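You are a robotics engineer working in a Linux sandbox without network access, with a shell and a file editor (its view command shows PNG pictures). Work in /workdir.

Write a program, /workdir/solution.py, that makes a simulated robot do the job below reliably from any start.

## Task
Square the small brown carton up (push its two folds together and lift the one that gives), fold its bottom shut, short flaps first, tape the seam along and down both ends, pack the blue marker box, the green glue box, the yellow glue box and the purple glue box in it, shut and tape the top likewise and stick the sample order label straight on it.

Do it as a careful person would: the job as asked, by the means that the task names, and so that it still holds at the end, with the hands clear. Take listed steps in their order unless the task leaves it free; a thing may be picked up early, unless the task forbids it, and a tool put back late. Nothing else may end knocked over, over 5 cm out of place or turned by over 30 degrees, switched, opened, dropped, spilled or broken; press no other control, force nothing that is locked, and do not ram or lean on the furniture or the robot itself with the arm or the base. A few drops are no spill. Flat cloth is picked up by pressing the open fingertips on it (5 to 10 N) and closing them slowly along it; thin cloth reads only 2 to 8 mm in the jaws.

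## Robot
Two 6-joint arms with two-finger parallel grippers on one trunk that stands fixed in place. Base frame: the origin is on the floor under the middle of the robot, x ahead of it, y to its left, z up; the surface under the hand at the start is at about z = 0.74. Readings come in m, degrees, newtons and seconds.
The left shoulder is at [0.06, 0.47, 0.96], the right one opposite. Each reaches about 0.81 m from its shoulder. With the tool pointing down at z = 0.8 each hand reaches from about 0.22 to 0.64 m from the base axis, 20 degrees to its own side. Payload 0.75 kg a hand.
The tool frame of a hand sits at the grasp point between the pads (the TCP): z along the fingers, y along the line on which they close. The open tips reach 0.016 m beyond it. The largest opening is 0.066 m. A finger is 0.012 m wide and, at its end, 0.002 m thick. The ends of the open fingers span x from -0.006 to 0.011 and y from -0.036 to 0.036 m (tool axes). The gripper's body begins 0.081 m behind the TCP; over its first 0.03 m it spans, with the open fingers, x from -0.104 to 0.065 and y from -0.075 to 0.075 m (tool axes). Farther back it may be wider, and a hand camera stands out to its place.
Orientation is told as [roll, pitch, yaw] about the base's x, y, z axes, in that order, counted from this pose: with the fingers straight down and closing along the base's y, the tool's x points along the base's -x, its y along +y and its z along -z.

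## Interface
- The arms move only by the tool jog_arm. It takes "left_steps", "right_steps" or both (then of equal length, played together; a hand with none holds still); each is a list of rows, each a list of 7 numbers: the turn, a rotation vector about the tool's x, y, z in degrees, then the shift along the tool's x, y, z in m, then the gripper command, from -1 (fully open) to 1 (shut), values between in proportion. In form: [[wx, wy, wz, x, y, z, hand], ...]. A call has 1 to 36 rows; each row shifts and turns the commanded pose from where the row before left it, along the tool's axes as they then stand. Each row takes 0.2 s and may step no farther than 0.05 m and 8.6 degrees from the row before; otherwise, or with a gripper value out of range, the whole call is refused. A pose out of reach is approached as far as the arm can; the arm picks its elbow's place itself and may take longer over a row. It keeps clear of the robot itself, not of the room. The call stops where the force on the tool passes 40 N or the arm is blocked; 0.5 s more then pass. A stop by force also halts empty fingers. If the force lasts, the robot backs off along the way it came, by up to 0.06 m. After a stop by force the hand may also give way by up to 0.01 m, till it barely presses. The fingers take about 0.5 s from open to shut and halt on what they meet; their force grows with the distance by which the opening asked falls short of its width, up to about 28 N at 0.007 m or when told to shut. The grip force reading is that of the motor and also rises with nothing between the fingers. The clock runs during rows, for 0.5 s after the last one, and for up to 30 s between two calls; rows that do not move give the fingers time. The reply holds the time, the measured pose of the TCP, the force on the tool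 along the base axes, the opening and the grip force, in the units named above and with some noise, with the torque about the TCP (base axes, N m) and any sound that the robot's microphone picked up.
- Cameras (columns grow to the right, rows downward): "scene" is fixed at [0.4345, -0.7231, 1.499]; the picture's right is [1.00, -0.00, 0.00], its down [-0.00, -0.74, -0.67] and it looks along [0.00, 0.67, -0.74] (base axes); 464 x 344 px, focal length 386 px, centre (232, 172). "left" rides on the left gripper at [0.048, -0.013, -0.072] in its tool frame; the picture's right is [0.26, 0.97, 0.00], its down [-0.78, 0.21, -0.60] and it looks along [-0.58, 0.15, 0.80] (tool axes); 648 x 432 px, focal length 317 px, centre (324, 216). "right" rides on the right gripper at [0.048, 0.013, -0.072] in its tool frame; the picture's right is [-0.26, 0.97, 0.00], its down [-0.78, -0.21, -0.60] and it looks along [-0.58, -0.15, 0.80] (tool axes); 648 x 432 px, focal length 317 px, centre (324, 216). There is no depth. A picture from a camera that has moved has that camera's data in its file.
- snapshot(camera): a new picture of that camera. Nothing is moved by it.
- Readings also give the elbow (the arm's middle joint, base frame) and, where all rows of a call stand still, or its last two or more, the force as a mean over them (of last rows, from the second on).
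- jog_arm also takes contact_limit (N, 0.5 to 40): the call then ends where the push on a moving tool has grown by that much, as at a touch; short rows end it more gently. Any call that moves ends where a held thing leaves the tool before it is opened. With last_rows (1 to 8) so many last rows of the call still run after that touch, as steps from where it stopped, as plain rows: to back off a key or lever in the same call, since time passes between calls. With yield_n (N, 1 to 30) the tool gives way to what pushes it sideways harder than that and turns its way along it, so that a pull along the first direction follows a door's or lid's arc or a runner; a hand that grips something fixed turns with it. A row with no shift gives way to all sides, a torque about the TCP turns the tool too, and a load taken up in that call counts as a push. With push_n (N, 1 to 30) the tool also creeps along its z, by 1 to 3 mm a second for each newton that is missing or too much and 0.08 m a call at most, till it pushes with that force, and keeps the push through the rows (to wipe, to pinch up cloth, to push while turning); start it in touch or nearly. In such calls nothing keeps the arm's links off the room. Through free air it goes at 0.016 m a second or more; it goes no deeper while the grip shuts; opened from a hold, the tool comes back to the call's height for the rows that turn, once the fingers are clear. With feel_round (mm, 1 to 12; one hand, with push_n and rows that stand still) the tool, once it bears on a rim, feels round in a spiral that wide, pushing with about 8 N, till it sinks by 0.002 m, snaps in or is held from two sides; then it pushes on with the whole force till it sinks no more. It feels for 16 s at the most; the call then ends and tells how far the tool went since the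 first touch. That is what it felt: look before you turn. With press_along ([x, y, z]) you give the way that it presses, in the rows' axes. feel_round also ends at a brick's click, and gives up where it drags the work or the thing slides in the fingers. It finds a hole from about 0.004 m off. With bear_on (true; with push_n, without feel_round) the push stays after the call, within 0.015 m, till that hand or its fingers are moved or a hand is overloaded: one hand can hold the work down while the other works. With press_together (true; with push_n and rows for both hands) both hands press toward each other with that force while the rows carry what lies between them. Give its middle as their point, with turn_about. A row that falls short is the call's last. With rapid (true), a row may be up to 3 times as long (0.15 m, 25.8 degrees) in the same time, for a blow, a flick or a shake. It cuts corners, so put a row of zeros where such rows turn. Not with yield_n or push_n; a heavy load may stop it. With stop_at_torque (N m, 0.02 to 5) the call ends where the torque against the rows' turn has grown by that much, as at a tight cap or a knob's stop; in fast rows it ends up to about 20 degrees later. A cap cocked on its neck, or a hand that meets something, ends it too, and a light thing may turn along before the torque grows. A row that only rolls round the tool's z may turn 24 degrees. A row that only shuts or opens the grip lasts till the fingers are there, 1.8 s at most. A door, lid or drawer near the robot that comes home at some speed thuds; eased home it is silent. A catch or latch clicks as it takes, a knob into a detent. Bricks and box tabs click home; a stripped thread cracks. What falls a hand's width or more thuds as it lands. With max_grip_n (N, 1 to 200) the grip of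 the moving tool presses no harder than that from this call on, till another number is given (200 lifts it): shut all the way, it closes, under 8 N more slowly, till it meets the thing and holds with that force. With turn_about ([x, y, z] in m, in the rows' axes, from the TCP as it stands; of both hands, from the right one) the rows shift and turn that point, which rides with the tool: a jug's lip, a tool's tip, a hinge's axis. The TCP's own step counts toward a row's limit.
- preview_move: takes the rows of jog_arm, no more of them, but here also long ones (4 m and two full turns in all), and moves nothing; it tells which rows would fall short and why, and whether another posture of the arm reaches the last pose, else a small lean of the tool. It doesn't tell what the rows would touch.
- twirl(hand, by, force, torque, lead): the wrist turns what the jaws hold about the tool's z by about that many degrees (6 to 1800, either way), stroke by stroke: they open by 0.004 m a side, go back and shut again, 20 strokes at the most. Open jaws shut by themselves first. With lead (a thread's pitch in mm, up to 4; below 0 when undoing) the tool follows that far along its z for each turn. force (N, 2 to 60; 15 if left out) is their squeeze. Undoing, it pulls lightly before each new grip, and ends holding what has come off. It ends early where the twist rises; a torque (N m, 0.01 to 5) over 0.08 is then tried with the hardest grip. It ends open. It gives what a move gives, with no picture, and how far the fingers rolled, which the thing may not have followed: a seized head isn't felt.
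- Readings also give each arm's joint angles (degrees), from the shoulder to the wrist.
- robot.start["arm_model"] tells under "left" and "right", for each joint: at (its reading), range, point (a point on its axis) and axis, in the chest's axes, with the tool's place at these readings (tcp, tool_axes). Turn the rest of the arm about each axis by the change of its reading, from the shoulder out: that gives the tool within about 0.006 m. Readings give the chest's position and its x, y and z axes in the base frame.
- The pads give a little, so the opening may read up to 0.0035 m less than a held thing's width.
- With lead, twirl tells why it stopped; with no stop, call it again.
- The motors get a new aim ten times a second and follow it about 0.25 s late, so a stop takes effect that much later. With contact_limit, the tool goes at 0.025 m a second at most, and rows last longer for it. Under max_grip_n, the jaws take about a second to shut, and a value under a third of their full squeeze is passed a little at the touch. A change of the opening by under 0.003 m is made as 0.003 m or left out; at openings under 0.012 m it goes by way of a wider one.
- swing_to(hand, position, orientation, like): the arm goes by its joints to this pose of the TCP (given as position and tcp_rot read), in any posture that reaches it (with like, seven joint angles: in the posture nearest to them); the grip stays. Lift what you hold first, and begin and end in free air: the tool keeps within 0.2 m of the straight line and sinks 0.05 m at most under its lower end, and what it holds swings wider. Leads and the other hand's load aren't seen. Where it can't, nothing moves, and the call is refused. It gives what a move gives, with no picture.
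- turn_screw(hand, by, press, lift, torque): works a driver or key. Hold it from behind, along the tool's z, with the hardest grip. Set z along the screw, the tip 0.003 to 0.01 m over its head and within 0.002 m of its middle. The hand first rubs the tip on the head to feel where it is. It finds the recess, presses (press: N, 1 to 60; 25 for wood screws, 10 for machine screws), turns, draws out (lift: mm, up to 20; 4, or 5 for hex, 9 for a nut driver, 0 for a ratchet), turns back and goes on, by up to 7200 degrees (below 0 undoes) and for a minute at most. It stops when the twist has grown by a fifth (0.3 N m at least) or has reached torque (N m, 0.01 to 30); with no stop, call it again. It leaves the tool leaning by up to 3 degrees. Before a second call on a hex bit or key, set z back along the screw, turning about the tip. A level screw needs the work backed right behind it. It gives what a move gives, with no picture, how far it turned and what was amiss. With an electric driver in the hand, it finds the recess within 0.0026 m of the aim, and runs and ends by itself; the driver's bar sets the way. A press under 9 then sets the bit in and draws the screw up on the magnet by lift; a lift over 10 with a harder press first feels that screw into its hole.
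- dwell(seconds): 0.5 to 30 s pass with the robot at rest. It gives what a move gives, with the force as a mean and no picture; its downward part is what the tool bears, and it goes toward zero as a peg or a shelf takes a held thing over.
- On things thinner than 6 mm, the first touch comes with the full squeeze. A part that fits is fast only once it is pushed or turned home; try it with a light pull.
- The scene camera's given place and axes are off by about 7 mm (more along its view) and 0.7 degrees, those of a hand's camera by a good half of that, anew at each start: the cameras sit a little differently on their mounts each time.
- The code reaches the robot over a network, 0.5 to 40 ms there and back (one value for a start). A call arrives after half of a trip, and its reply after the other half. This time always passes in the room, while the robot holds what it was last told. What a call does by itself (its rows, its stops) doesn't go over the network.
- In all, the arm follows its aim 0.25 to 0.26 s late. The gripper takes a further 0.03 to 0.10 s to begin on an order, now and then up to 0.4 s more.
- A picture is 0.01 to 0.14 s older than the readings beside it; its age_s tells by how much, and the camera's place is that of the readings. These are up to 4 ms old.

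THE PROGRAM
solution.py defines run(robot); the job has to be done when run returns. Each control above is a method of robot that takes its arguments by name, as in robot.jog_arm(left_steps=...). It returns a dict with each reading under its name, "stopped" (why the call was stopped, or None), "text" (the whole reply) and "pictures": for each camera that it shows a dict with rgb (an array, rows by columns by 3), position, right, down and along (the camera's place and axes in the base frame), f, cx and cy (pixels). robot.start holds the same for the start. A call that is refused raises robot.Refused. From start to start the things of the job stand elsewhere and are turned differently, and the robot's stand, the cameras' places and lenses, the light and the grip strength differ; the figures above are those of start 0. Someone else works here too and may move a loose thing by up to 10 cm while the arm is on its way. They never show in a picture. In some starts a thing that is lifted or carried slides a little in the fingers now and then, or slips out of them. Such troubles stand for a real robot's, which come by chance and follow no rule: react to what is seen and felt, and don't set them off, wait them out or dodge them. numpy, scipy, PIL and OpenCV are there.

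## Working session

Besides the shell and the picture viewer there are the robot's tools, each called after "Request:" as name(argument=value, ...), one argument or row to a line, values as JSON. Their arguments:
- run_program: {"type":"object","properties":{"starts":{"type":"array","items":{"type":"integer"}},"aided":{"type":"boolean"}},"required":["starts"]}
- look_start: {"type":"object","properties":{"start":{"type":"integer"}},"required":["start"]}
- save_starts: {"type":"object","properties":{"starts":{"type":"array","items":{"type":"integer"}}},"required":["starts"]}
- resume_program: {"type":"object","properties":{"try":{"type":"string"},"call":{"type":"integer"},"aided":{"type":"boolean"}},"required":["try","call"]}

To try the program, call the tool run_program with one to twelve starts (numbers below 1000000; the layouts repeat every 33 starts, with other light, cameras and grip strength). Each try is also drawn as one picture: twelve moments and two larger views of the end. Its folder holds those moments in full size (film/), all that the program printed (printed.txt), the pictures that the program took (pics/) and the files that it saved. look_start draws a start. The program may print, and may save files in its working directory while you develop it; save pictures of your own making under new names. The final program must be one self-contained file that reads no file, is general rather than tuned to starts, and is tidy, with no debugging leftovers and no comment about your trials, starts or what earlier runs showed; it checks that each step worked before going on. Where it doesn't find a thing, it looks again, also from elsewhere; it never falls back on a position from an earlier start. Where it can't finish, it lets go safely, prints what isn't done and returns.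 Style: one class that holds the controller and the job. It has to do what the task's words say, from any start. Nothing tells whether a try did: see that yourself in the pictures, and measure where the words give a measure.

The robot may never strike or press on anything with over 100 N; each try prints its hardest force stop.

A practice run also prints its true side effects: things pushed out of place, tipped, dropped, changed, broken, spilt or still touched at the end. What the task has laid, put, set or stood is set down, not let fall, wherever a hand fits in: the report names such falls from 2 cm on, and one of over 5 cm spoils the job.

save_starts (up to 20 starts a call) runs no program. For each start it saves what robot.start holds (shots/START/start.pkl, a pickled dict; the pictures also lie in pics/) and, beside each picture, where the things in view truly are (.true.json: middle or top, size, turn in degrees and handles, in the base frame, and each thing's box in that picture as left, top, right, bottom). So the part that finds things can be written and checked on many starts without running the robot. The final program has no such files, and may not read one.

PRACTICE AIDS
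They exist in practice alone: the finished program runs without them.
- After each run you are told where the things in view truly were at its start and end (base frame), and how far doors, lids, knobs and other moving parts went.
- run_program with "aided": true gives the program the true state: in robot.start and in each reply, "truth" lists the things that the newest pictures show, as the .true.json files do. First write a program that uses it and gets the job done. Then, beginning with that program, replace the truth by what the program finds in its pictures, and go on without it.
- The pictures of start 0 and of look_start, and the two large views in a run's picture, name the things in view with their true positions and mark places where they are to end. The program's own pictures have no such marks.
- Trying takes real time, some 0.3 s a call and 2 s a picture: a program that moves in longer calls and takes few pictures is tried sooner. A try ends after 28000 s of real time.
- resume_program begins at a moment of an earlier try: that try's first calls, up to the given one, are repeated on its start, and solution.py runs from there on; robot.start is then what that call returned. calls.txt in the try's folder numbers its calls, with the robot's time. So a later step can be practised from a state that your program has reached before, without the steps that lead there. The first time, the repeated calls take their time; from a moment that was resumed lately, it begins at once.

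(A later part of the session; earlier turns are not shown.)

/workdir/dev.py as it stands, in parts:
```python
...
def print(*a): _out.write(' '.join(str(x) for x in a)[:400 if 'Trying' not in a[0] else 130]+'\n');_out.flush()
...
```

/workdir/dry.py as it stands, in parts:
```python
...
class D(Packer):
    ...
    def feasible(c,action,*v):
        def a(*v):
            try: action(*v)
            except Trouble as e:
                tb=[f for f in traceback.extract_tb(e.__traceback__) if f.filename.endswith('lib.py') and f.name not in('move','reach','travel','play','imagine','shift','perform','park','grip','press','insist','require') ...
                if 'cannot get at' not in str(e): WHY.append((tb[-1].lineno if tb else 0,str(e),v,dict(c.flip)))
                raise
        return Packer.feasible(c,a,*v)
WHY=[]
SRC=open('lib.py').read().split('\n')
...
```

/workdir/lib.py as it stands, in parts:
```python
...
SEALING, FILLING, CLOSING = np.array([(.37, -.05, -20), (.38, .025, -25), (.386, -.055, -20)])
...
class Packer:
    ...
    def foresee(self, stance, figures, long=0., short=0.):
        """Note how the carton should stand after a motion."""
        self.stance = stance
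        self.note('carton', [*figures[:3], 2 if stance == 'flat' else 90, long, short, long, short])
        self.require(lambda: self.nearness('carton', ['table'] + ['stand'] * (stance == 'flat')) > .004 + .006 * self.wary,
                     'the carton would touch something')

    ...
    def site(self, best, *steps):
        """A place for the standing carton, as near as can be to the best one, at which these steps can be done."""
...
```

Request:
run_program(
  starts=[199,200,201,202],
)

```text
start 199: the program ran to its end; ended at 1079 s after 574 calls; force stops 0; side effects: none; picture: runs/117_start199/film.png
truly, at the start (base frame, m): small brown carton middle [0.384, -0.063, 0.742], turned -62.0 degrees; blue marker box middle [0.484, 0.225, 0.76], turned -179.0 degrees; small brown carton inside top [0.344, -0.084, 0.828], turned -62.0 degrees; green glue box middle [0.527, 0.126, 0.761], turned -4.0 degrees; yellow glue box middle [0.318, 0.142, 0.754], turned -146.0 degrees; purple glue box middle [0.272, 0.326, 0.754], turned 145.0 degrees; sample order label middle [0.52, -0.431, 0.815], turned -94.0 degrees; small brown carton back bottom flap middle [0.379, -0.257, 0.752], turned to 0.0 degrees (shut 90.0, open 0.0); small brown carton back wall middle [0.463, -0.214, 0.752], turned to 178.0 degrees (shut 90.0, open 0.0); small brown carton front bottom flap middle [0.301, -0.107, 0.742], turned to 0.0 degrees (shut 90.0, open 0.0); small brown carton left bottom flap middle [0.288, -0.074, 0.749], turned to 0.0 degrees (shut 90.0, open 0.0); small brown carton left wall middle [0.367, -0.032, 0.749], turned to 2.0 degrees (shut 90.0, open 0.0); small brown carton left top flap middle [0.447, 0.01, 0.749], turned to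 0.0 degrees (shut 90.0, open 0.0); small brown carton back top flap middle [0.546, -0.17, 0.752], turned to 0.0 degrees (shut 90.0, open 0.0); small brown carton front top flap middle [0.467, -0.02, 0.742], turned to 0.0 degrees (shut 90.0, open 0.0); label feeder middle [0.546, -0.433, 0.777], turned -94.0 degrees
truly, at the end (base frame, m): small brown carton middle [0.359, -0.138, 0.792], turned 160.0 degrees; sample order label middle [0.372, -0.094, 0.845], turned -110.0 degrees; label feeder middle [0.546, -0.433, 0.777], turned -94.0 degrees; small brown carton front top flap middle [0.374, -0.097, 0.843], turned to 90.6 degrees (shut 90.0, open 0.0); blue tape gun middle [0.464, -0.592, 0.769], turned -7.0 degrees
truly, parts that move: small brown carton back bottom flap turns from 90 (shut) to 0 (open) degrees: 0 at the start, 0 to 90.6 on the way, 90.2 at the end; small brown carton back wall turns from 90 (shut) to 0 (open) degrees: 178 at the start, 45.6 to 178 on the way, 92.2 at the end; small brown carton front bottom flap turns from 90 (shut) to 0 (open) degrees: 0 at the start, 0 to 90.7 on the way, 90.2 at the end; small brown carton left bottom flap turns from 90 (shut) to 0 (open) degrees: 0 at the start, -1.1 to 172 on the way, 89.8 at the end; small brown carton left wall turns from 90 (shut) to 0 (open) degrees: 2 at the start, 2 to 134.4 on the way, 87.8 at the end; small brown carton left top flap turns from 90 (shut) to 0 (open) degrees: 0 at the start, -38.3 to 172 on the way, 103.6 at the end; small brown carton back top flap turns from 90 (shut) to 0 (open) degrees: 0 at the start, -40.3 to 90.6 on the way, 90.5 at the end; small brown carton front top flap turns from 90 (shut) to 0 (open) degrees: 0 at the start, -39.5 to 90.6 on the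 way, 90.6 at the end
Trying to square the carton up: the carton does not open
Trying to pack the purple box: the left arm cannot follow its way
The carton is packed, taped and labelled.

start 200: the program ran to its end; ended at 956 s after 472 calls; force stops 0; side effects: yellow glue box was let fall 4 cm into its place; picture: runs/117_start200/film.png
truly, at the start (base frame, m): small brown carton middle [0.332, 0.065, 0.742], turned -77.0 degrees; blue marker box middle [0.548, 0.364, 0.76], turned -89.0 degrees; small brown carton inside top [0.289, 0.055, 0.828], turned -77.0 degrees; green glue box middle [0.429, 0.447, 0.761], turned 91.0 degrees; yellow glue box middle [0.38, 0.304, 0.754], turned -9.0 degrees; purple glue box middle [0.313, 0.492, 0.754], turned 174.0 degrees; sample order label middle [0.379, -0.294, 0.815], turned -98.0 degrees; small brown carton left wall middle [0.324, 0.099, 0.749], turned to 2.0 degrees (shut 90.0, open 0.0); small brown carton back wall middle [0.371, -0.1, 0.752], turned to 178.0 degrees (shut 90.0, open 0.0); small brown carton front top flap middle [0.423, 0.087, 0.742], turned to 0.0 degrees (shut 90.0, open 0.0); small brown carton left top flap middle [0.411, 0.12, 0.749], turned to 0.0 degrees (shut 90.0, open 0.0); small brown carton back top flap middle [0.462, -0.079, 0.752], turned to 0.0 degrees (shut 90.0, open 0.0); small brown carton front bottom flap middle [0.241, 0.043, 0.742], turned to 0.0 degrees (shut 90.0, open 0.0); small brown carton left bottom flap middle [0.236, 0.078, 0.749], turned to 0.0 degrees (shut 90.0, open 0.0); small brown carton back bottom flap middle [0.28, -0.122, 0.752], turned to 0.0 degrees (shut 90.0, open 0.0); label feeder middle [0.404, -0.297, 0.777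], turned -98.0 degrees
truly, at the end (base frame, m): small brown carton middle [0.289, -0.015, 0.792], turned 155.0 degrees; blue marker box middle [0.318, 0.055, 0.813], turned -112.0 degrees; green glue box middle [0.271, 0.059, 0.785], turned 74.0 degrees; yellow glue box middle [0.341, 0.107, 0.761], turned -11.0 degrees; purple glue box middle [0.346, 0.025, 0.776], turned 69.0 degrees; sample order label middle [0.379, -0.294, 0.815], turned -98.0 degrees; small brown carton back top flap middle [0.362, 0.158, 0.884], turned to -19.6 degrees (shut 90.0, open 0.0); label feeder middle [0.404, -0.297, 0.777], turned -98.0 degrees; blue tape gun middle [0.434, -0.465, 0.769], turned -9.0 degrees; small brown carton right top flap middle [0.197, 0.122, 0.879], turned to -21.0 degrees (shut 90.0, open 0.0); small brown carton back wall middle [0.356, 0.145, 0.792], turned to 92.3 degrees (shut 90.0, open 0.0)
truly, parts that move: small brown carton left wall turns from 90 (shut) to 0 (open) degrees: 2 at the start, 2 to 132.4 on the way, 87.7 at the end; small brown carton back wall turns from 90 (shut) to 0 (open) degrees: 178 at the start, 47.6 to 178 on the way, 92.3 at the end; small brown carton front top flap turns from 90 (shut) to 0 (open) degrees: 0 at the start, -39.7 to 2.9 on the way, -19.6 at the end; small brown carton left top flap turns from 90 (shut) to 0 (open) degrees: 0 at the start, -39.7 to 0 on the way, -19.9 at the end; small brown carton back top flap turns from 90 (shut) to 0 (open) degrees: 0 at the start, -39.9 to 1.9 on the way, -19.6 at the end; small brown carton front bottom flap turns from 90 (shut) to 0 (open) degrees: 0 at the start, -0.6 to 90.6 on the way, 90.2 at the end; small brown carton left bottom flap turns from 90 (shut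) to 0 (open) degrees: 0 at the start, -0.3 to 172 on the way, 89.9 at the end; small brown carton back bottom flap turns from 90 (shut) to 0 (open) degrees: 0 at the start, 0 to 90.6 on the way, 90.2 at the end
Trying to make room: the purple is not where it was
Trying to pack the green box: the fingers do not get behind the box
Trying to pack the green box: the purple box does not get into its place
Trying to fold the short top flaps: the arms cannot get at it
Trying to fold the short top flaps: the arms cannot get at it
Trying to fold the short top flaps: the arms cannot get at it
Trying to fold the short top flaps: the arms cannot get at it
Trying to fold the short top flaps: the arms cannot get at it
Trying to fold the short top flaps: the arms cannot get at it
Trying to fold the short top flaps: the arms cannot get at it
Trying to fold the short top flaps: the arms cannot get at it
Not done: fold the short top flaps; fold the long top flaps; tape the top; put the gun back; stick the label on; rub the label down; take the hands away

start 201: the program ran to its end; ended at 1042 s after 528 calls; force stops 0; side effects: none; picture: runs/117_start201/film.png
truly, at the start (base frame, m): small brown carton middle [0.331, -0.041, 0.742], turned -75.0 degrees; blue marker box middle [0.467, 0.415, 0.76], turned 49.0 degrees; small brown carton inside top [0.288, -0.053, 0.828], turned -75.0 degrees; green glue box middle [0.577, 0.003, 0.761], turned 27.0 degrees; yellow glue box middle [0.268, 0.207, 0.754], turned -159.0 degrees; purple glue box middle [0.282, 0.362, 0.754], turned -131.0 degrees; sample order label middle [0.482, -0.383, 0.815], turned -81.0 degrees; small brown carton back wall middle [0.374, -0.206, 0.752], turned to 178.0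 degrees (shut 90.0, open 0.0); small brown carton back top flap middle [0.465, -0.182, 0.752], turned to 0.0 degrees (shut 90.0, open 0.0); small brown carton back bottom flap middle [0.283, -0.229, 0.752], turned to 0.0 degrees (shut 90.0, open 0.0); small brown carton front top flap middle [0.421, -0.017, 0.742], turned to 0.0 degrees (shut 90.0, open 0.0); small brown carton left wall middle [0.322, -0.007, 0.749], turned to 2.0 degrees (shut 90.0, open 0.0); small brown carton left top flap middle [0.409, 0.016, 0.749], turned to 0.0 degrees (shut 90.0, open 0.0); small brown carton front bottom flap middle [0.24, -0.065, 0.742], turned to 0.0 degrees (shut 90.0, open 0.0); small brown carton left bottom flap middle [0.235, -0.03, 0.749], turned to 0.0 degrees (shut 90.0, open 0.0); label feeder middle [0.508, -0.379, 0.777], turned -81.0 degrees
truly, at the end (base frame, m): small brown carton middle [0.358, -0.137, 0.792], turned 160.0 degrees; sample order label middle [0.37, -0.093, 0.845], turned -111.0 degrees; label feeder middle [0.508, -0.379, 0.777], turned -81.0 degrees; blue tape gun middle [0.433, -0.523, 0.769], turned 9.0 degrees; small brown carton front top flap middle [0.373, -0.097, 0.843], turned to 90.6 degrees (shut 90.0, open 0.0)
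truly, parts that move: small brown carton back wall turns from 90 (shut) to 0 (open) degrees: 178 at the start, 45.3 to 178 on the way, 92.2 at the end; small brown carton back top flap turns from 90 (shut) to 0 (open) degrees: 0 at the start, -39 to 90.6 on the way, 90.5 at the end; small brown carton back bottom flap turns from 90 (shut) to 0 (open) degrees: 0 at the start, -1.5 to 90.8 on the way, 90.3 at the end; small brown carton front top flap turns from 90 (shut) to 0 (open) degrees: 0 at the start, -39.8 to 90.6 on the way, 90.6 at the end; small brown carton left wall turns from 90 (shut) to 0 (open) degrees: 2 at the start, 2 to 134.7 on the way, 87.8 at the end; small brown carton left top flap turns from 90 (shut) to 0 (open) degrees: 0 at the start, -39.7 to 172 on the way, 103.8 at the end; small brown carton front bottom flap turns from 90 (shut) to 0 (open) degrees: 0 at the start, -1.5 to 90.8 on the way, 90.3 at the end; small brown carton left bottom flap turns from 90 (shut) to 0 (open) degrees: 0 at the start, 0 to 172 on the way, 90 at the end
The carton is packed, taped and labelled.

start 202: the program ran to its end; ended at 1108 s after 565 calls; force stops 0; side effects: none; picture: runs/117_start202/film.png
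truly, at the start (base frame, m): blue marker box middle [0.542, 0.165, 0.76], turned 76.0 degrees; small brown carton inside top [0.229, -0.068, 0.828], turned -68.0 degrees; green glue box middle [0.379, 0.209, 0.761], turned 136.0 degrees; yellow glue box middle [0.251, 0.18, 0.754], turned -118.0 degrees; purple glue box middle [0.357, 0.354, 0.754], turned 30.0 degrees; sample order label middle [0.411, -0.393, 0.815], turned -80.0 degrees; small brown carton left top flap middle [0.34, 0.016, 0.749], turned to 0.0 degrees (shut 90.0, open 0.0); small brown carton left wall middle [0.257, -0.018, 0.749], turned to 2.0 degrees (shut 90.0, open 0.0); small brown carton back wall middle [0.335, -0.208, 0.752], turned to 178.0 degrees (shut 90.0, open 0.0); small brown carton front bottom flap middle [0.184, -0.087, 0.742], turned to 0.0 degrees (shut 90.0, open 0.0); small brown carton left bottom flap middle [0.174, -0.053, 0.749], turned to 0.0 degrees (shut 90.0, open 0.0); small brown carton front top flap middle [0.357, -0.015, 0.742], turned to 0.0 degrees (shut 90.0, open 0.0); small brown carton back bottom flap middle [0.249, -0.244, 0.752], turned to 0.0 degrees (shut 90.0, open 0.0); small brown carton back top flap middle [0.422, -0.172, 0.752], turned to 0.0 degrees (shut 90.0, open 0.0); label feeder middle [0.437, -0.389, 0.777], turned -80.0 degrees
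truly, at the end (base frame, m): small brown carton middle [0.36, -0.133, 0.792], turned 159.0 degrees; sample order label middle [0.374, -0.087, 0.845], turned -110.0 degrees; label feeder middle [0.437, -0.389, 0.777], turned -80.0 degrees; blue tape gun middle [0.411, -0.565, 0.769], turned 17.0 degrees; small brown carton front top flap middle [0.376, -0.093, 0.843], turned to 90.6 degrees (shut 90.0, open 0.0)
truly, parts that move: small brown carton left top flap turns from 90 (shut) to 0 (open) degrees: 0 at the start, -41.2 to 172 on the way, 103.6 at the end; small brown carton left wall turns from 90 (shut) to 0 (open) degrees: 2 at the start, 2 to 133.2 on the way, 87.8 at the end; small brown carton back wall turns from 90 (shut) to 0 (open) degrees: 178 at the start, 46.8 to 178 on the way, 92.2 at the end; small brown carton front bottom flap turns from 90 (shut) to 0 (open) degrees: 0 at the start, -1.2 to 90.6 on the way, 90.2 at the end; small brown carton left bottom flap turns from 90 (shut) to 0 (open) degrees: 0 at the start, -0.2 to 172 on the way, 89.9 at the end; small brown carton front top flap turns from 90 (shut) to 0 (open) degrees: 0 at the start, -40 to 90.6 on the way, 90.6 at the end; small brown carton back bottom flap turns from 90 (shut) to 0 (open) degrees: 0 at the start, -0.2 to 90.6 on the way, 90.2 at the end; small brown carton back top flap turns from 90 (shut) to 0 (open) degrees: 0 at the start, -42.2 to 90.6 on the way, 90.5 at the end
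Trying to pack the purple box: the purple is not where it was
The carton is packed, taped and labelled.
```

View /workdir/runs/117_start200/film.png

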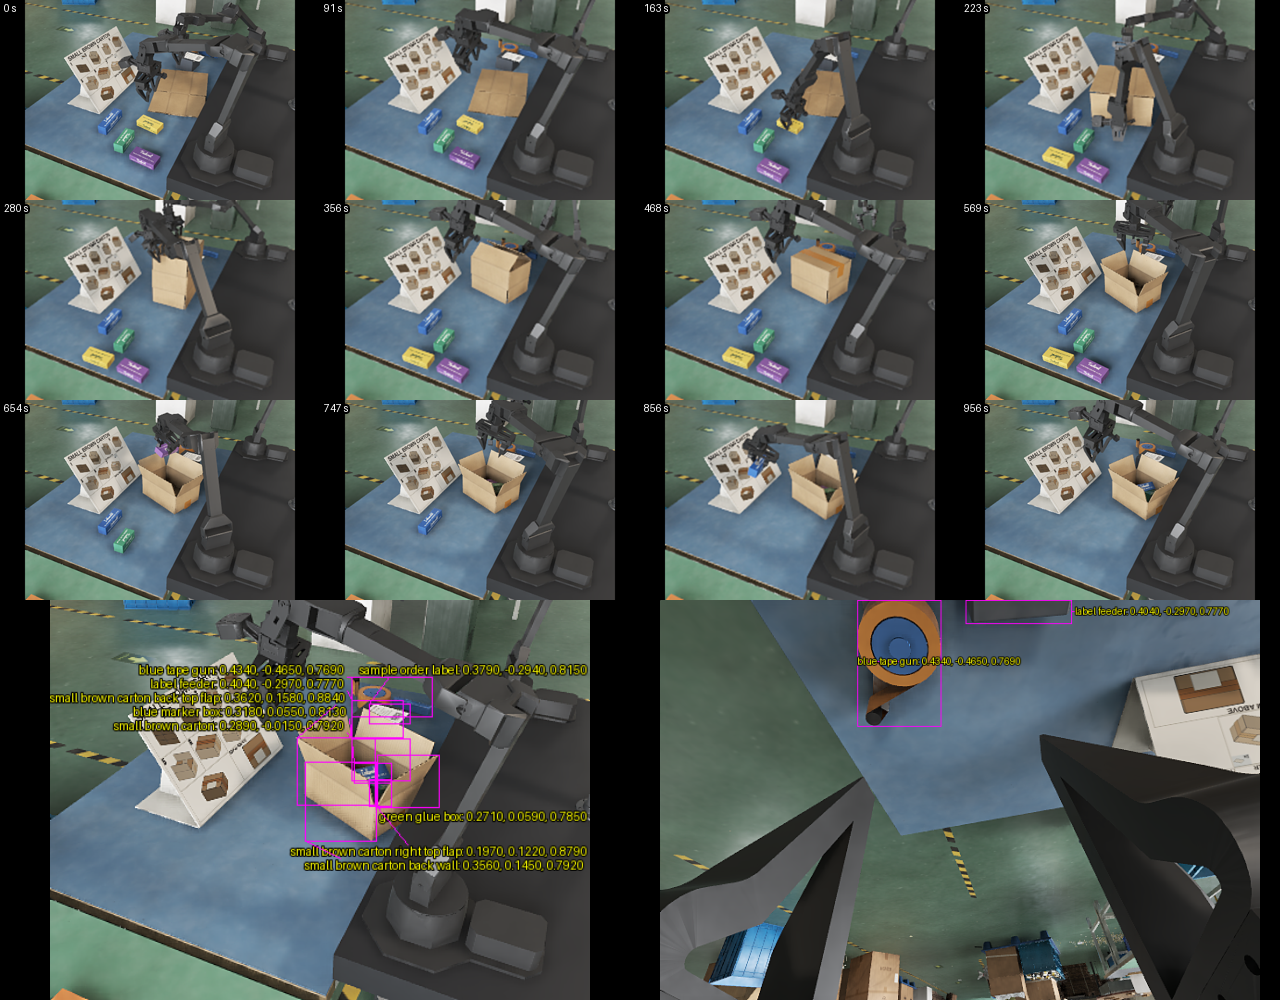

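```bash
cd /workdir && cat src/40_boxes.py; ls runs/117_start200 runs/117_start200/pics | head -30; wc -l runs/117_start200/calls.txt
```

```text
    # ---- The boxes

    def pick(self, name, turn, tilt, roll=0., back=0.):
        """Take a box across its width, with the tool tilted along it. The box turns and rolls to fit the jaws."""
        def at(z):
            box = flat_pose(*self.place[name][:2], self.place[name][2] + turn, TABLE + z + abs(roll) / 3000)
            return {LEFT: box @ pose(size[2] / 2 * Z, rx(roll)) @ pose(-size[2] / 2 * Z) @ grasp}

        size, self.gap[LEFT] = BOXES[name], OPEN
        grasp = pose((-back, 0, size[2] - .004), pointing(X, tilt))
        self.park(RIGHT)
        self.reach(at(.1))
        self.confirm(name, LEFT)
        self.move(at(.045))
        self.settle(LEFT)
        self.confirm(name, LEFT)
        self.probe(at(0))
        self.grip({LEFT: 0}, force=15)
        self.expect(abs(self.opening(LEFT) - size[1]) < .006, f'the {name} box is not in the fingers')
        box = inverse(grasp)
        self.held[LEFT] = SimpleNamespace(name=name, pose=box, points=beads(cuboid(box, size, (size[2] / 2 + .004) * Z)),
                                          width=size[1], mass=.08, tip=TIP * Z)
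        del self.world[name]
        self.move(at(.07))
        self.inspect(LEFT, [LEFT], .004)

    def fetch(self, name):
        """Take a box in the way that suits its place in the carton."""
        self.perform(partial(self.pick, name), [(turn, PACKING[name][3], roll) for roll in (0, -10, 10) for turn in (0, 180)],
                     [LEFT], [name])

    def put(self, *figures):
        """Set the box in the hand down on the table, where it can be fetched from."""
        box = self.held[LEFT]
        low = flat_pose(*figures, TABLE + .001) @ inverse(box.pose)
        self.reach({LEFT: shifted(low, .07 * Z)})
        self.move({LEFT: low}, speed=.08)
        self.grip({LEFT: OPEN})
        self.held[LEFT] = None
        self.note(box.name, figures)
        self.shift({LEFT: .08 * Z})
        self.require(lambda: self.feasible(self.fetch, box.name), 'the box could not be taken up again')

    def tow(self, name, turn, tilt, *step):
        """Drag a box under two fingertips to where it can be taken."""
        def at(figures, z):
            return {LEFT: flat_pose(*figures, TABLE + BOXES[name][2] + z) @ tips(np.zeros(3), rz(turn) @ pointing(Y, tilt))}

        way, self.gap[LEFT] = np.linspace(self.place[name], self.place[name] + step, 5), OPEN
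        self.reach(at(way[0], .08))
        self.confirm(name, LEFT)
        self.move(at(way[0], .02))
        self.move(at(way[0], .002), speed=.03)
        self.press({LEFT: -5 * Z})
        self.move(*(at(figures, .002) for figures in way[1:]), speed=.03, turn=15)
        self.move(at(way[-1], .08), pushes={LEFT: 0 * Z})
        for figures in way[1:]:
            self.note(name, figures)
            self.require(lambda: self.nearness(name, ['table']) > .006, 'the box would touch something')
        self.require(lambda: distance(self.world[name][0], [self.table]).max() < .01, 'the box would come too near the edge')
        self.require(lambda: self.feasible(self.fetch, name), 'the box could not be taken up')
        self.watch(name, [LEFT])

    def put_aside(self, name):
        """Carry a box out of the zones. If it can only be taken awkwardly, rather drag it a little."""
        def free(figures):
            points = beads(resting_shape(name, figures)[name][0], .02)
            return (distance(points, self.zones).min() > .01 and distance(points, self.solids([name, 'table'])).min() > .022
                    and distance(points, [self.table]).max() == 0)

        def carry_off(*grasp):
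            if grasp:
                self.pick(name, *grasp)
            self.perform(self.put, spots, [LEFT])

        spots = sorted(product(np.arange(.22, .68, .02), np.arange(.16, .66, .02), (-90, -45, 0, 45, 90, 180)),
                       key=lambda f: np.hypot(f[0] - .3, f[1] - .55) + (f[2] % 90) / 1000)
        spots = list(filter(free, spots))
        grasps = product((0, 180, -15, 15, 165, 195, -25, 25, 155, 205), (10, -15, 25, -30, 35, 45), (0, -12, 12), (0, .025))
        drags = product((0, 180), (0, 9), np.arange(-2, 3) * .035, np.arange(-2, 3) * .035, (0, -30, 30))
        ways = [(2 * abs(wrap(g[0], 180)) + abs(g[1]) + 2 * abs(g[2]) + 500 * g[3], partial(carry_off, *g)) for g in grasps]
        ways += [(55 + 50 * norm(np.array(d[2:]) * (1, 1, .001)), partial(self.tow, name, *d)) for d in drags if any(d[2:])]
        if self.held[LEFT]:
            return carry_off()
        return self.perform(lambda _, way: way(), sorted(ways, key=lambda way: way[0]), [LEFT], [name])

    def make_room(self):
        """Clear the boxes out of the carton's way, and bring it to where it can be squared up."""
        def workable(figures, wary=0):
            self.wary, self.world = wary, {name: solids for name, solids in self.world.items() if name not in BOXES}
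            if np.any(figures != self.place['carton'][:3]):
                self.drag(figures)
            self.upend()

        here = self.place['carton'][:3]
        places = [here, *np.array(list(product(np.arange(.33, .5, .02), np.arange(-.13, .18, .02), (-90, -100, -80, -72, -64))))]
        places.sort(key=lambda f: norm((f - (.43, -.05, -90)) * [1, 1, .003]) - .04 * (f is here))
        goal = next((f for wary in (1, .4, 0) for f in places if self.feasible(workable, f, wary)), None)
        self.expect(goal is not None, 'there is no room to square the carton up')
        zones = [cuboid(flat_pose(*f), (.42, .285, .1)) for f in np.linspace(here, goal, 5)]
        zones += [cuboid(flat_pose(*goal), (.24, .15, .1), -.28 * X), cuboid(flat_pose(*goal), (.32, .5, .1), (-.085, -.1, 0)),
                  cuboid(flat_pose(*FILLING), (.14, .3, .1), .14 * Y), *disc(flat_pose(*FILLING), .175, .1, (0, 0, 0))]
        self.zones = zones
        for name in sorted(BOXES, key=lambda name: -self.place[name][1]) * 2:
            if distance(beads(self.world[name][0], .02), zones).min() < .002:
                self.put_aside(name)
        for k in range(4):
            here = self.place['carton'][:3]
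            if norm((here - goal) * [1, 1, .003]) < .02 and self.feasible(workable, here):
                return
            self.drag(goal + bool(k) * np.clip(goal - here, [-.005, -.005, -1], [.005, .005, 1]))
        raise Trouble('the carton does not slide into place')

    def pack(self, name):
        """Set a box into its place in the carton."""
        def lower(lean, turn):
            def at(z, y=0., more=0):
                box = floor @ pose((0, y, z), ry(-lean - more) @ rx(roll)) @ pose(-height * Z, rz(yaw + turn))
                return {LEFT: box @ inverse(held.pose)}

            held, height = self.held[LEFT], BOXES[name][2] - .004
            floor = flat_pose(*self.place['carton'][:3], TABLE + .005 + height + .023 * sin(roll)) @ pose(middle)
            off, up = -.03 if roll else .025, TABLE - floor[2, 3]
            self.reach(at(up + .26, off, 12))
            self.inspect(LEFT, [LEFT], .004)
            self.confirm('carton')
            way = [at(up + .26, off, 12), at(up + .19, off, 6), at(up + .13, off / 2)]
            self.move(*way[1:], at(min(.05, up + .12)), speed=.1)
            self.settle(LEFT)
            self.move(at(0), speed=.03)
            self.grip({LEFT: held.width + spare})
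            self.held[LEFT] = None
            self.move(at(min(.04, up + .12)), *way[::-1])

        middle, yaw, roll, _, spare = PACKING[name]
        if name in self.world:
            if not self.feasible(self.fetch, name):
                self.put_aside(name)
            self.fetch(name)
        if self.held[LEFT]:
            leans = sorted((0, 3, 6, 9), key=lambda lean: abs(lean - 120 * middle[0]))
            self.perform(lower, product(leans, (0, 180) if roll else (0,)), [LEFT], ['carton'])
        if roll:
            self.perform(self.shove, product((0, 3, 6, 9), (0, 180)), [LEFT], ['carton'])
        for marks in MARKS[name]:
            self.arrange(*marks)
        del self.place[name]

    def shove(self, lean, turn):
        """Push the box that lies lengthwise against its wall, to leave room for those that lie crosswise."""
        def at(y, z, roll):
            R = ry(-lean) @ rx(roll) @ pointing(X, 0) @ rz(turn)
            return {LEFT: flat_pose(*self.place['carton'][:3]) @ tips(np.array([0, y, z]), R)}

        self.gap[LEFT] = 0
        self.reach(at(.005, .24, 3))
        self.move(at(.005, .06, 3))
        self.move(at(.005, .02, 3), speed=.06)
        self.move(at(.032, .02, 12), speed=.03)
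        self.move(at(.015, .03, 6), at(.005, .24, 3))

    def nudge(self, name, start, end, lean, turn):
        """Push a box along the carton, from one place of its middle to another. The fingers' taper meets its upper edge."""
        def at(x, up=0.):
            point = np.array([x, .042 - max(0, up - .04) / 6 if roll else -.008, z + up])
            R = rx(roll) @ pointing(side * X, lean - (side < 0) * 100 * max(0, up - .04)) @ rz(turn)
            return {LEFT: flat_pose(*self.place['carton'][:3]) @ tips(point, R)}

        middle, _, roll, *_ = PACKING[name]
        side, z = np.sign(start - end), middle[2] + BOXES[name][2] - .005
        behind = side * (BOXES[name][0 if roll else 1] / 2 + .006 + .012 * sin(lean + 17) / cos(lean + 17))
        start, end = np.clip(start + behind + side * .012, -.1, .1), end + behind
        self.gap[LEFT] = .008 if roll else .056
        self.reach(at(.3 * start, .24 - z))
        self.move(at(.5 * start, .13 - z), at(start, .04), speed=.08)
        for x in start, end:
            self.move(at(x), speed=.03)
            self.require(lambda: self.clearance(LEFT, self.goal[LEFT]) > -.003, 'the hand would touch the carton')
            self.expect(self.tool(LEFT)[2, 3] < self.target(LEFT)[2, 3] + .009, 'the fingers do not get behind the box')
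        self.move(at(end + side * .012, .03), at(.5 * start, .13 - z), at(.3 * start, .24 - z))

    def look_inside(self, name):
        """How far along the carton the middle of a packed box lies."""
        if self.rehearsal:
            return PACKING[name][0][0]
        self.gap[LEFT] = OPEN
        self.travel({LEFT: self.vantage(LEFT, self.rim()[:3, 3], np.array([-.02, .03, .33]))})
        view, top = self.picture(LEFT), TABLE + .006 + PACKING[name][0][2] + BOXES[name][2]
        self.doubtful.add('carton')
        self.expect(self.recognise('carton', [view], 0, .55), 'the carton is not where it was')
        points = level(top)
        inside = distance(points, [cuboid(self.rim(), (LENGTH, WIDTH, 1))]) == 0
        cast = np.median(sample(view.rgb, project(view, points))[inside], axis=0) / view.white
        view.white, view.odds = view.white * np.sqrt(cast / cast.mean()), {}
        along = carry(inverse(self.rim()), points[inside & (overhead([view], name, top) > .2)])[:, 0]
        if len(along) * CELL ** 2 < .001:
            self.note(name, self.place['carton'][:3])
            raise Trouble(f'the {name} box is not in the carton')
        return np.percentile(along, [8, 92]).mean()

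    def arrange(self, name, low, high):
        """Nudge a packed box till its middle lies between two marks."""
        for _ in range(1 if self.rehearsal else 3):
            middle, slack = self.look_inside(name), .002 * (self.failures['arrange', name] // 3)
            if low - slack <= middle <= high + slack:
                return
            self.failures['arrange', name] += 1
            self.perform(partial(self.nudge, name, middle, (low + high) / 2),
                         [(lean, turn) for turn in (180, 0) for lean in (12, 20, 28, 6, 34)], [LEFT], ['carton'])
        self.expect(False, f'the {name} box does not get into its place')
runs/117_start200:
calls.txt
film
film.png
pics
printed.txt
solution.py

runs/117_start200/pics:
000_left.json
000_left.png
000_right.json
000_right.png
000_scene.json
000_scene.png
007_left.json
007_left.png
008_right.json
008_right.png
011_left.json
011_left.png
012_right.json
012_right.png
014_left.json
014_left.png
015_right.json
015_right.png
018_left.json
018_left.png
019_right.json
472 runs/117_start200/calls.txt
```

```bash
cd /workdir && ls runs/117_start200/pics | grep png | awk -F_ '$1>290' | tr '\n' ' '; sed -n '295,345p' runs/117_start200/calls.txt | cut -c1-150
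```

```text
297_left.png 298_right.png 299_scene.png 302_left.png 306_left.png 310_left.png 313_left.png 314_scene.png 327_left.png 335_left.png 337_left.png 340_left.png 344_left.png 347_left.png 348_scene.png 357_left.png 359_left.png 363_left.png 368_left.png 371_left.png 372_scene.png 380_left.png 395_left.png 396_right.png 397_scene.png 399_left.png 407_left.png 414_left.png 428_left.png 429_right.png 430_scene.png 432_left.png 439_left.png 441_left.png 444_left.png 448_left.png 452_left.png 456_left.png 457_scene.png 466_left.png 474_left.png 482_left.png 295 611.7 s jog_arm
296 614.4 s jog_arm
297 617.4 s jog_arm
298 617.4 s snapshot
299 620.6 s jog_arm
300 624.1 s jog_arm
301 626.3 s jog_arm
302 628.0 s jog_arm
303 631.0 s jog_arm
304 633.5 s jog_arm
305 633.5 s snapshot
306 637.6 s jog_arm
307 637.6 s snapshot
308 639.0 s jog_arm
309 639.9 s jog_arm
310 639.9 s snapshot
311 643.3 s jog_arm
312 645.9 s jog_arm
313 647.2 s jog_arm
314 647.2 s snapshot
315 650.5 s jog_arm
316 654.2 s jog_arm
317 654.2 s snapshot
318 654.3 s snapshot
319 657.3 s jog_arm
320 658.2 s jog_arm
321 659.1 s jog_arm
322 660.1 s jog_arm
323 663.1 s jog_arm
324 665.0 s jog_arm
325 668.0 s jog_arm
326 673.3 s jog_arm
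327 673.4 s snapshot
328 678.8 s jog_arm
329 678.9 s snapshot
330 680.2 s jog_arm
331 681.1 s jog_arm
332 682.1 s jog_arm
333 682.1 s snapshot
334 685.5 s jog_arm
335 688.5 s jog_arm
336 689.8 s jog_arm
337 689.8 s snapshot
338 694.6 s jog_arm
339 696.5 s jog_arm
340 696.6 s snapshot
341 696.6 s snapshot
342 699.4 s jog_arm
343 700.3 s jog_arm
344 701.3 s jog_arm
345 703.8 s jog_arm
```

```bash
cd /workdir && cat > mont.py <<'E'
"""mont.py RUN n,n,n [cols scale] : montage of a run's own pictures"""
import sys,glob,cv2,numpy as np
r=sys.argv[1];ns=sys.argv[2].split(',');cols=int(sys.argv[3]) if len(sys.argv)>3 else 4;s=float(sys.argv[4]) if len(sys.argv)>4 else .5
I=[]
for n in ns:
    f=glob.glob(f'runs/{r}/pics/{int(n):03d}_*.png')[0];im=cv2.resize(cv2.imread(f),(int(648*s),int(432*s)),interpolation=cv2.INTER_AREA);cv2.putText(im,n,(3,14),0,.5,(0,255,255),1);I.append(im)
I+=[I[0]*0]*(-len(I)%cols)
cv2.imwrite('v/a.png',np.vstack([np.hstack(I[k:k+cols]) for k in range(0,len(I),cols)]))
E
python3 mont.py 117_start200 302,306,310,313,327,335,357,359,380,395,399,407,414,428,439,441,466,474,482 5 .42
```

```text
(no output)
```

View /workdir/v/a.png

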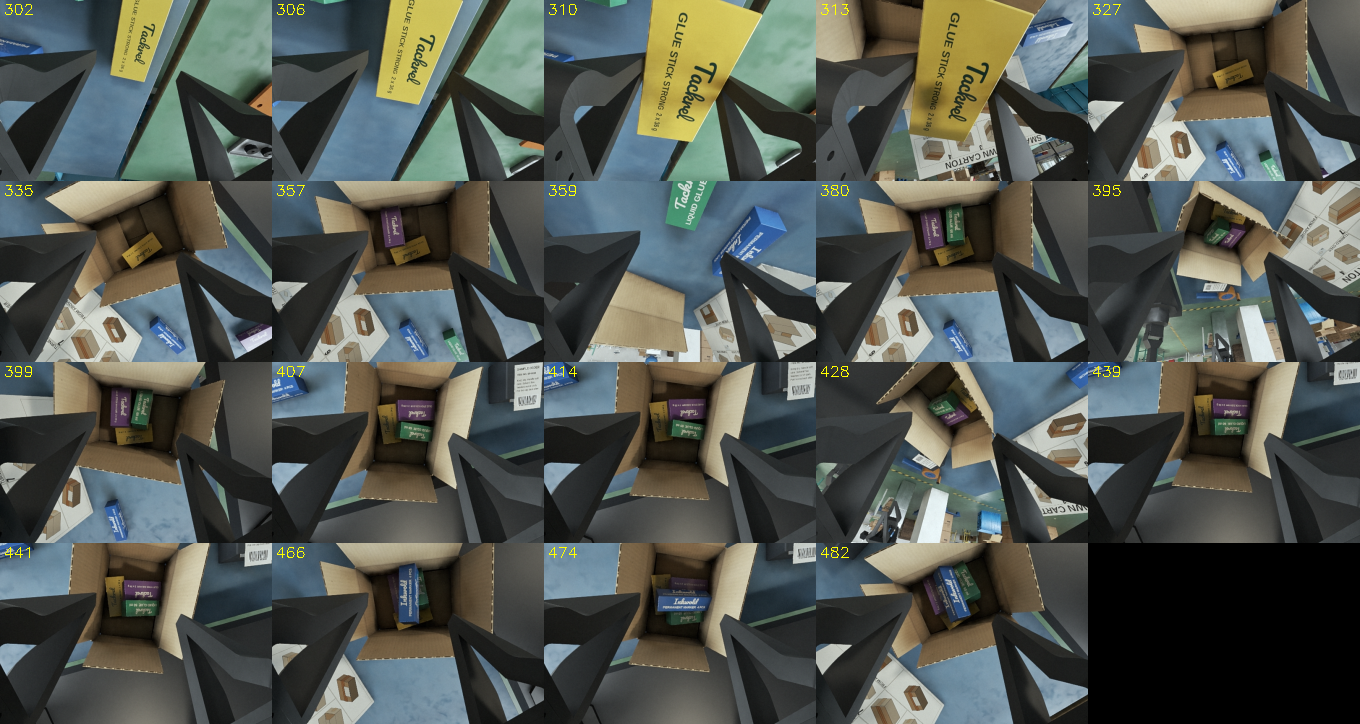

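```bash
cd /workdir && cat > t_sl.py <<'E'
import dry,lib
from dry import *
c=D(2);c.world={k:v for k,v in c.world.items() if k in('table','stand','leaflet','label','gun','feeder')};c.title=''
print(c.world.keys(),c.table[0,0])
for pl in (.3225,.065,-25),(.34,.05,-25),(.32,.025,-25),(.32,-.05,-25),(.42,.06,-25),(.38,.1,-25),(.38,-.1,-25):
    c.foresee('upright',np.array(pl),-19,-19);WHY.clear()
    a=c.feasible(c.crease);WHY.clear()
    g=c.site(CLOSING,c.crease);WHY.clear();ok=c.feasible(c.slide,g);seen=set()
    print(pl,'crease',a,'goal',g,'slide',ok)
    if not ok:
      for l,w,v,fl in sorted(WHY,key=lambda w:-w[0]):
        if (l,w[:22]) not in seen and len(seen)<5: seen.add((l,w[:22]));print(f'      {SRC[l-1].strip()[:70]} | {w} {v} {list(fl.values())}')
E
OMP_NUM_THREADS=1 python3 t_sl.py; cat src/30_see.py
```

```text
dict_keys(['table', 'stand', 'leaflet', 'gun', 'feeder', 'label']) 0.1
(0.3225, 0.065, -25) crease False goal [  0.39  -0.06 -20.  ] slide False
      self.move(*(at(figures) for figures in np.linspace(start[:3], goal, 4) | the right arm would touch something {'label': (-0.01, -15)} (78, 58) [0, 1]
      self.reach(at(start[:3], .045, .03)) | the place is out of reach (78, 78) [0, 0]
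      self.reach(at(start[:3], .045, .03)) | the right arm would touch something {'stand': (-0.005, -20)} (78, 78) [0, 1]
(0.34, 0.05, -25) crease True goal [  0.39  -0.06 -20.  ] slide False
      self.move(*(at(figures) for figures in np.linspace(start[:3], goal, 4) | the right arm would touch something {'label': (-0.01, -15)} (78, 58) [0, 1]
      self.move(at(start[:3], .02), at(start[:3]), speed=.05) | the right arm would touch something {'stand': (-0.004, -16)} (78, 68) [0, 1]
      self.reach(at(start[:3], .045, .03)) | the place is out of reach (78, 78) [0, 0]
      self.reach(at(start[:3], .045, .03)) | the right arm would touch something {'stand': (-0.001, -16)} (78, 78) [0, 1]
      self.reach(at(start[:3], .045, .03)) | the right arm would come to its limits [  58.   18.  138.  169.   34. -175.] (78, 58) [0, 0]
(0.32, 0.025, -25) crease False goal [  0.39  -0.06 -20.  ] slide False
      self.move(*(at(figures) for figures in np.linspace(start[:3], goal, 4) | the right arm would touch something {'label': (-0.01, -15)} (78, 58) [0, 1]
      self.reach(at(start[:3], .045, .03)) | the place is out of reach (78, 78) [0, 0]
      self.reach(at(start[:3], .045, .03)) | the right arm would touch something {'stand': (-0.007, -20)} (78, 78) [0, 1]
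(0.32, -0.05, -25) crease False goal [  0.39  -0.06 -20.  ] slide False
      self.move(*(at(figures) for figures in np.linspace(start[:3], goal, 4) | the right arm would touch something {'label': (-0.01, -15)} (78, 58) [0, 1]
      self.reach(at(start[:3], .045, .03)) | the place is out of reach (78, 78) [0, 0]
      self.reach(at(start[:3], .045, .03)) | the right arm would touch something {'stand': (-0.007, -20)} (78, 78) [0, 1]
      self.reach(at(start[:3], .045, .03)) | the right arm would come to its limits [  46.   10.  157.  158.   46. -174.] (78, 58) [0, 0]
(0.42, 0.06, -25) crease False goal [  0.39  -0.06 -20.  ] slide False
      self.move(*(at(figures) for figures in np.linspace(start[:3], goal, 4) | the right arm would touch something {'feeder': (-0.008, -19), 'label': (-0.01, -19)} (78, 78) [0, 1]
      self.reach(at(start[:3], .045, .03)) | the right arm would come to its limits [  45.   35.  129.  158.   63. -174.] (78, 78) [0, 0]
(0.38, 0.1, -25) crease False goal [  0.39  -0.06 -20.  ] slide False
      self.move(*(at(figures) for figures in np.linspace(start[:3], goal, 4) | the right arm would touch something {'feeder': (-0.008, -19), 'label': (-0.01, -19)} (78, 78) [0, 1]
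      self.reach(at(start[:3], .045, .03)) | the place is out of reach (78, 78) [0, 0]
      self.reach(at(start[:3], .045, .03)) | the right arm would come to its limits [  56.   29.  127.  168.   45. -175.] (78, 68) [0, 0]
(0.38, -0.1, -25) crease True goal [  0.39  -0.06 -20.  ] slide False
      self.move(at(start[:3], .02), at(start[:3]), speed=.05) | the right arm would touch something {'feeder': (-0.018, -24), 'label': (-0.019, -24)} (78, 78) [0, 1]
      self.reach(at(start[:3], .045, .03)) | the place is out of reach (78, 78) [0, 0]

    # ---- Seeing

    def shape(self, name, stance=None):
        return partial(carton_shape, stance or self.stance) if name == 'carton' else partial(resting_shape, name)

    def spread(self, name, stance=None):
        return np.array([.03, .03, 15] + LOOSENESS[stance or self.stance] * (name == 'carton'))

    def note(self, name, figures):
        """Keep where a thing is, and the room that it takes up."""
        self.place[name] = figures = np.array(figures, float)
        if name == 'gun':
            self.world[name] = gun_solids(resting(name, figures))
        elif name == 'label':
            self.world['feeder'] = [cuboid(flat_pose(*figures), FEEDER, (.025, 0, FEEDER[2] / 2))]
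        if name != 'gun':
            self.world[name], = self.shape(name)(figures).values()

    def picture(self, camera):
        shot = self.call('snapshot', camera=camera)['pictures'][camera]
        told = pose(shot['position'], np.column_stack([shot['right'], shot['down'], shot['along']]))
        view = SimpleNamespace(hand=camera, pose=told @ self.lens, rgb=np.ascontiguousarray(shot['rgb']), odds={}, fingers=[],
                               white=self.white.get(camera), f=shot['f'], centre=np.array([shot['cx'], shot['cy']]) - .5)
        if camera in HANDS:
            self.mount[camera], view.q = inverse(self.read(camera)) @ told, self.joints(camera)
            view.mount = inverse(forward(self.nominal[camera], view.q)) @ told
            view.pose = camera_pose(view, self.arm[camera])
            view.fingers = finger_outlines(view, self.tool(camera), self.opening(camera))
        return view

    def vantage(self, hand, point, offset):
        """A free posture in which the camera sees a point, clear of the fingers, from about this offset."""
        for nearer in np.arange(0, 1, .1):
            eye = point + offset + nearer * (SHOULDER[hand] + (.2, -.1 * SIDE[hand], .25) - point - offset)
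            camera = pose(eye, frame(point - eye, X) @ rz(np.arange(0, 360, 15)) @ rx(-15))
            q = postures(self.arm[hand], camera @ inverse(self.mount[hand])).reshape(-1, 6)
            q = q[(leeway(q) > 6) & (np.abs(q[:, 4]) > 15)]
            q = q[self.clearance(hand, q) > .04] if len(q) else q
            if len(q):
                return min(q, key=lambda p: np.abs(p - self.goal[hand]).sum() + np.abs(p - REST).sum())
        return REST

    def guesses(self, name, views, within):
        """Ways in which a thing may stand: as it was last or, failing that, otherwise and within this distance of there."""
        stance, figures = self.stance, self.place.get(name, np.array([.45, 0, -90 * (name == 'carton')]))
        if name in self.place:
            yield stance, figures
        if not within:
            return
        ways = [(stance, figures)]
        if name == 'carton':
            early = stance in ('flat', 'lying') or (stance == 'upended' and figures[[5, 7]].max() < 45)
            ways = ways[:name in self.place] + [(way, np.r_[figures[:3], shear, flaps * 2])
                                                for k, (way, shear, *flaps) in enumerate(STAGES) if way == stance or (early and k < 5)]
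        floor = level(TABLE + .01)
        allowed = (norm(GRID - figures[:2]) < within) & (distance(floor, [self.table]) == 0)
        allowed &= distance(floor, self.solids((name, 'table', 'stand') + ('feeder',) * (name == 'label'))) > .01
        for stance, figures in ways:
            for found in search(views, self.shape(name, stance), figures, allowed, 2 if name == 'carton' else 4):
                yield stance, found

    def recognise(self, name, views, within, least=.65):
        """Find a thing in pictures, with at least this share of its outline in place."""
        fits = []
        for stance, figures in self.guesses(name, views, within):
            found = fit(views, self.shape(name, stance), figures, self.spread(name, stance))
            if found.share > least and found.count > 25:
                fits.append((found, stance))
                if found.share > .85 and found.count > 40:
                    break
        if fits:
            found, self.stance = max(fits, key=lambda f: f[0].count * f[0].share ** 2)
            self.note(name, found.figures)
        return bool(fits)

    def watch(self, name, hands=HANDS):
        """Look at a thing from the sides, and from elsewhere if it isn't found there."""
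        if self.rehearsal:
            return
        views, hands = [], [h for h in hands if not self.held[h]]
        self.park(*(h for h in HANDS if h not in hands))
        self.gap.update({h: OPEN for h in hands})
        for offset, within, least in ((-.08, .26, .33), .15, .72), ((-.2, .15, .4), .3, .65), ((.05, .3, .4), 2, .55):
            point = np.mean(self.world[name], axis=(0, 1))
            self.travel({h: self.vantage(h, point, np.array(offset) * (1, SIDE[h], 1)) for h in hands})
            views += [self.picture(h) for h in hands]
            if self.recognise(name, views, within, least):
                self.align_scene()
                return
        raise Trouble(f'the {name} is not to be seen')

    def confirm(self, name, camera='scene'):
        """With the hands over a thing, see that it is still there. What was doubted in this step has been looked at anew."""
        if self.rehearsal:
            return None
        view, spread = self.picture(camera), self.spread(name)
        spread[3:] /= 10
        found = fit([view], self.shape(name), self.place[name], spread, .02)
        change = found.figures - self.place[name]
        there = found.wrong < found.count * (1 + (name == 'gun')) + 10 and norm(change[:2]) < .012 and abs(change[2]) < 6
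        if not there and (name, camera) not in self.alarms:
            self.alarms.add((name, camera))
            self.doubtful.add(name)
            raise Trouble(f'the {name} is not where it was')
        if there and camera in HANDS and found.share > .8:
            self.note(name, found.figures)
        return view

    def inspect(self, hand, cameras, slide, droop=.5, twist=.5):
        """See that a thing is still in the hand, and how it sits there now. Returns whether that could be made out."""
        def shape(figures):
            return dict(list(posed_shape(held.name, T @ screw(figures) @ held.pose).items())[:1])

        if self.rehearsal:
            return True
        held, T = self.held[hand], self.tool(hand)
        self.expect(abs(self.opening(hand) - held.width) < .007, f'the {held.name} is no longer in the fingers')
        views, spread = [self.picture(camera) for camera in cameras], np.array([slide, slide / 5, slide, droop, 5, twist])
        swings = (0, 7, 14, -7, -14) if held.name == 'gun' else (0,)
        found = max((fit(views, shape, np.r_[0, 0, 0, 0, swing, 0.], spread, .015) for swing in swings), key=lambda f: f.count * f.share)
        seen = found.share > .45 and found.count > 30
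        if seen:
            held.pose, held.points = screw(found.figures) @ held.pose, carry(screw(found.figures), held.points)
        return seen

    def align_scene(self):
        """Make the scene camera agree with the hands' cameras on where the things are."""
        view = self.picture('scene')
        view.white = self.white.setdefault('scene', white_balance([view]))
        shapes = [self.shape(name)(self.place[name]) for name in self.place if name in self.world and name != 'label']
        self.lens = self.lens @ correction(view, shapes)

    def survey(self):
        """Tour the table with both cameras, work out the arms' errors from what they see, and find the things."""
        tour = SURVEY + self.random.normal(0, 2, SURVEY.shape) * bool(self.white)
        self.travel({h: tour[0] for h in HANDS})
        views = []
        for q in tour:
            self.sweep({h: q for h in HANDS})
            views += [self.picture(h) for h in HANDS]
        self.white = {h: white_balance([view for view in views if view.hand == h]) for h in HANDS}
        pairs, rays = shared_points(views)
        arms = calibration(views, pairs, rays)
        self.expect(arms, 'the pictures do not fit together')
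        self.arm, self.place = arms, {}
        self.world = {name: self.world[name] for name in ('table', 'stand')}
        for view in views:
            view.white, view.pose = self.white[view.hand], camera_pose(view, arms[view.hand])
        self.world['leaflet'] = leaflet_solids(triangulated(views, pairs, rays))
        self.table = table_top(views)
        for name in 'carton', 'gun', 'label', *BOXES:
            self.expect(self.recognise(name, views, 2, .55), f'the {name} is not to be seen')
        motion = levelling(views, [(self.shape(name), self.place[name]) for name in ('gun', *BOXES)])
        for hand in HANDS:
            arms[hand].base = motion @ arms[hand].base
        for view in views:
            view.pose = motion @ view.pose
        for name in self.place:
            self.recognise(name, views, 0, .55)
        self.home = dict(self.place)
        self.align_scene()
        self.world['beside'] = [block([0, self.table[:, 1].max() + .03, 0], [2, 2, .8])]
```

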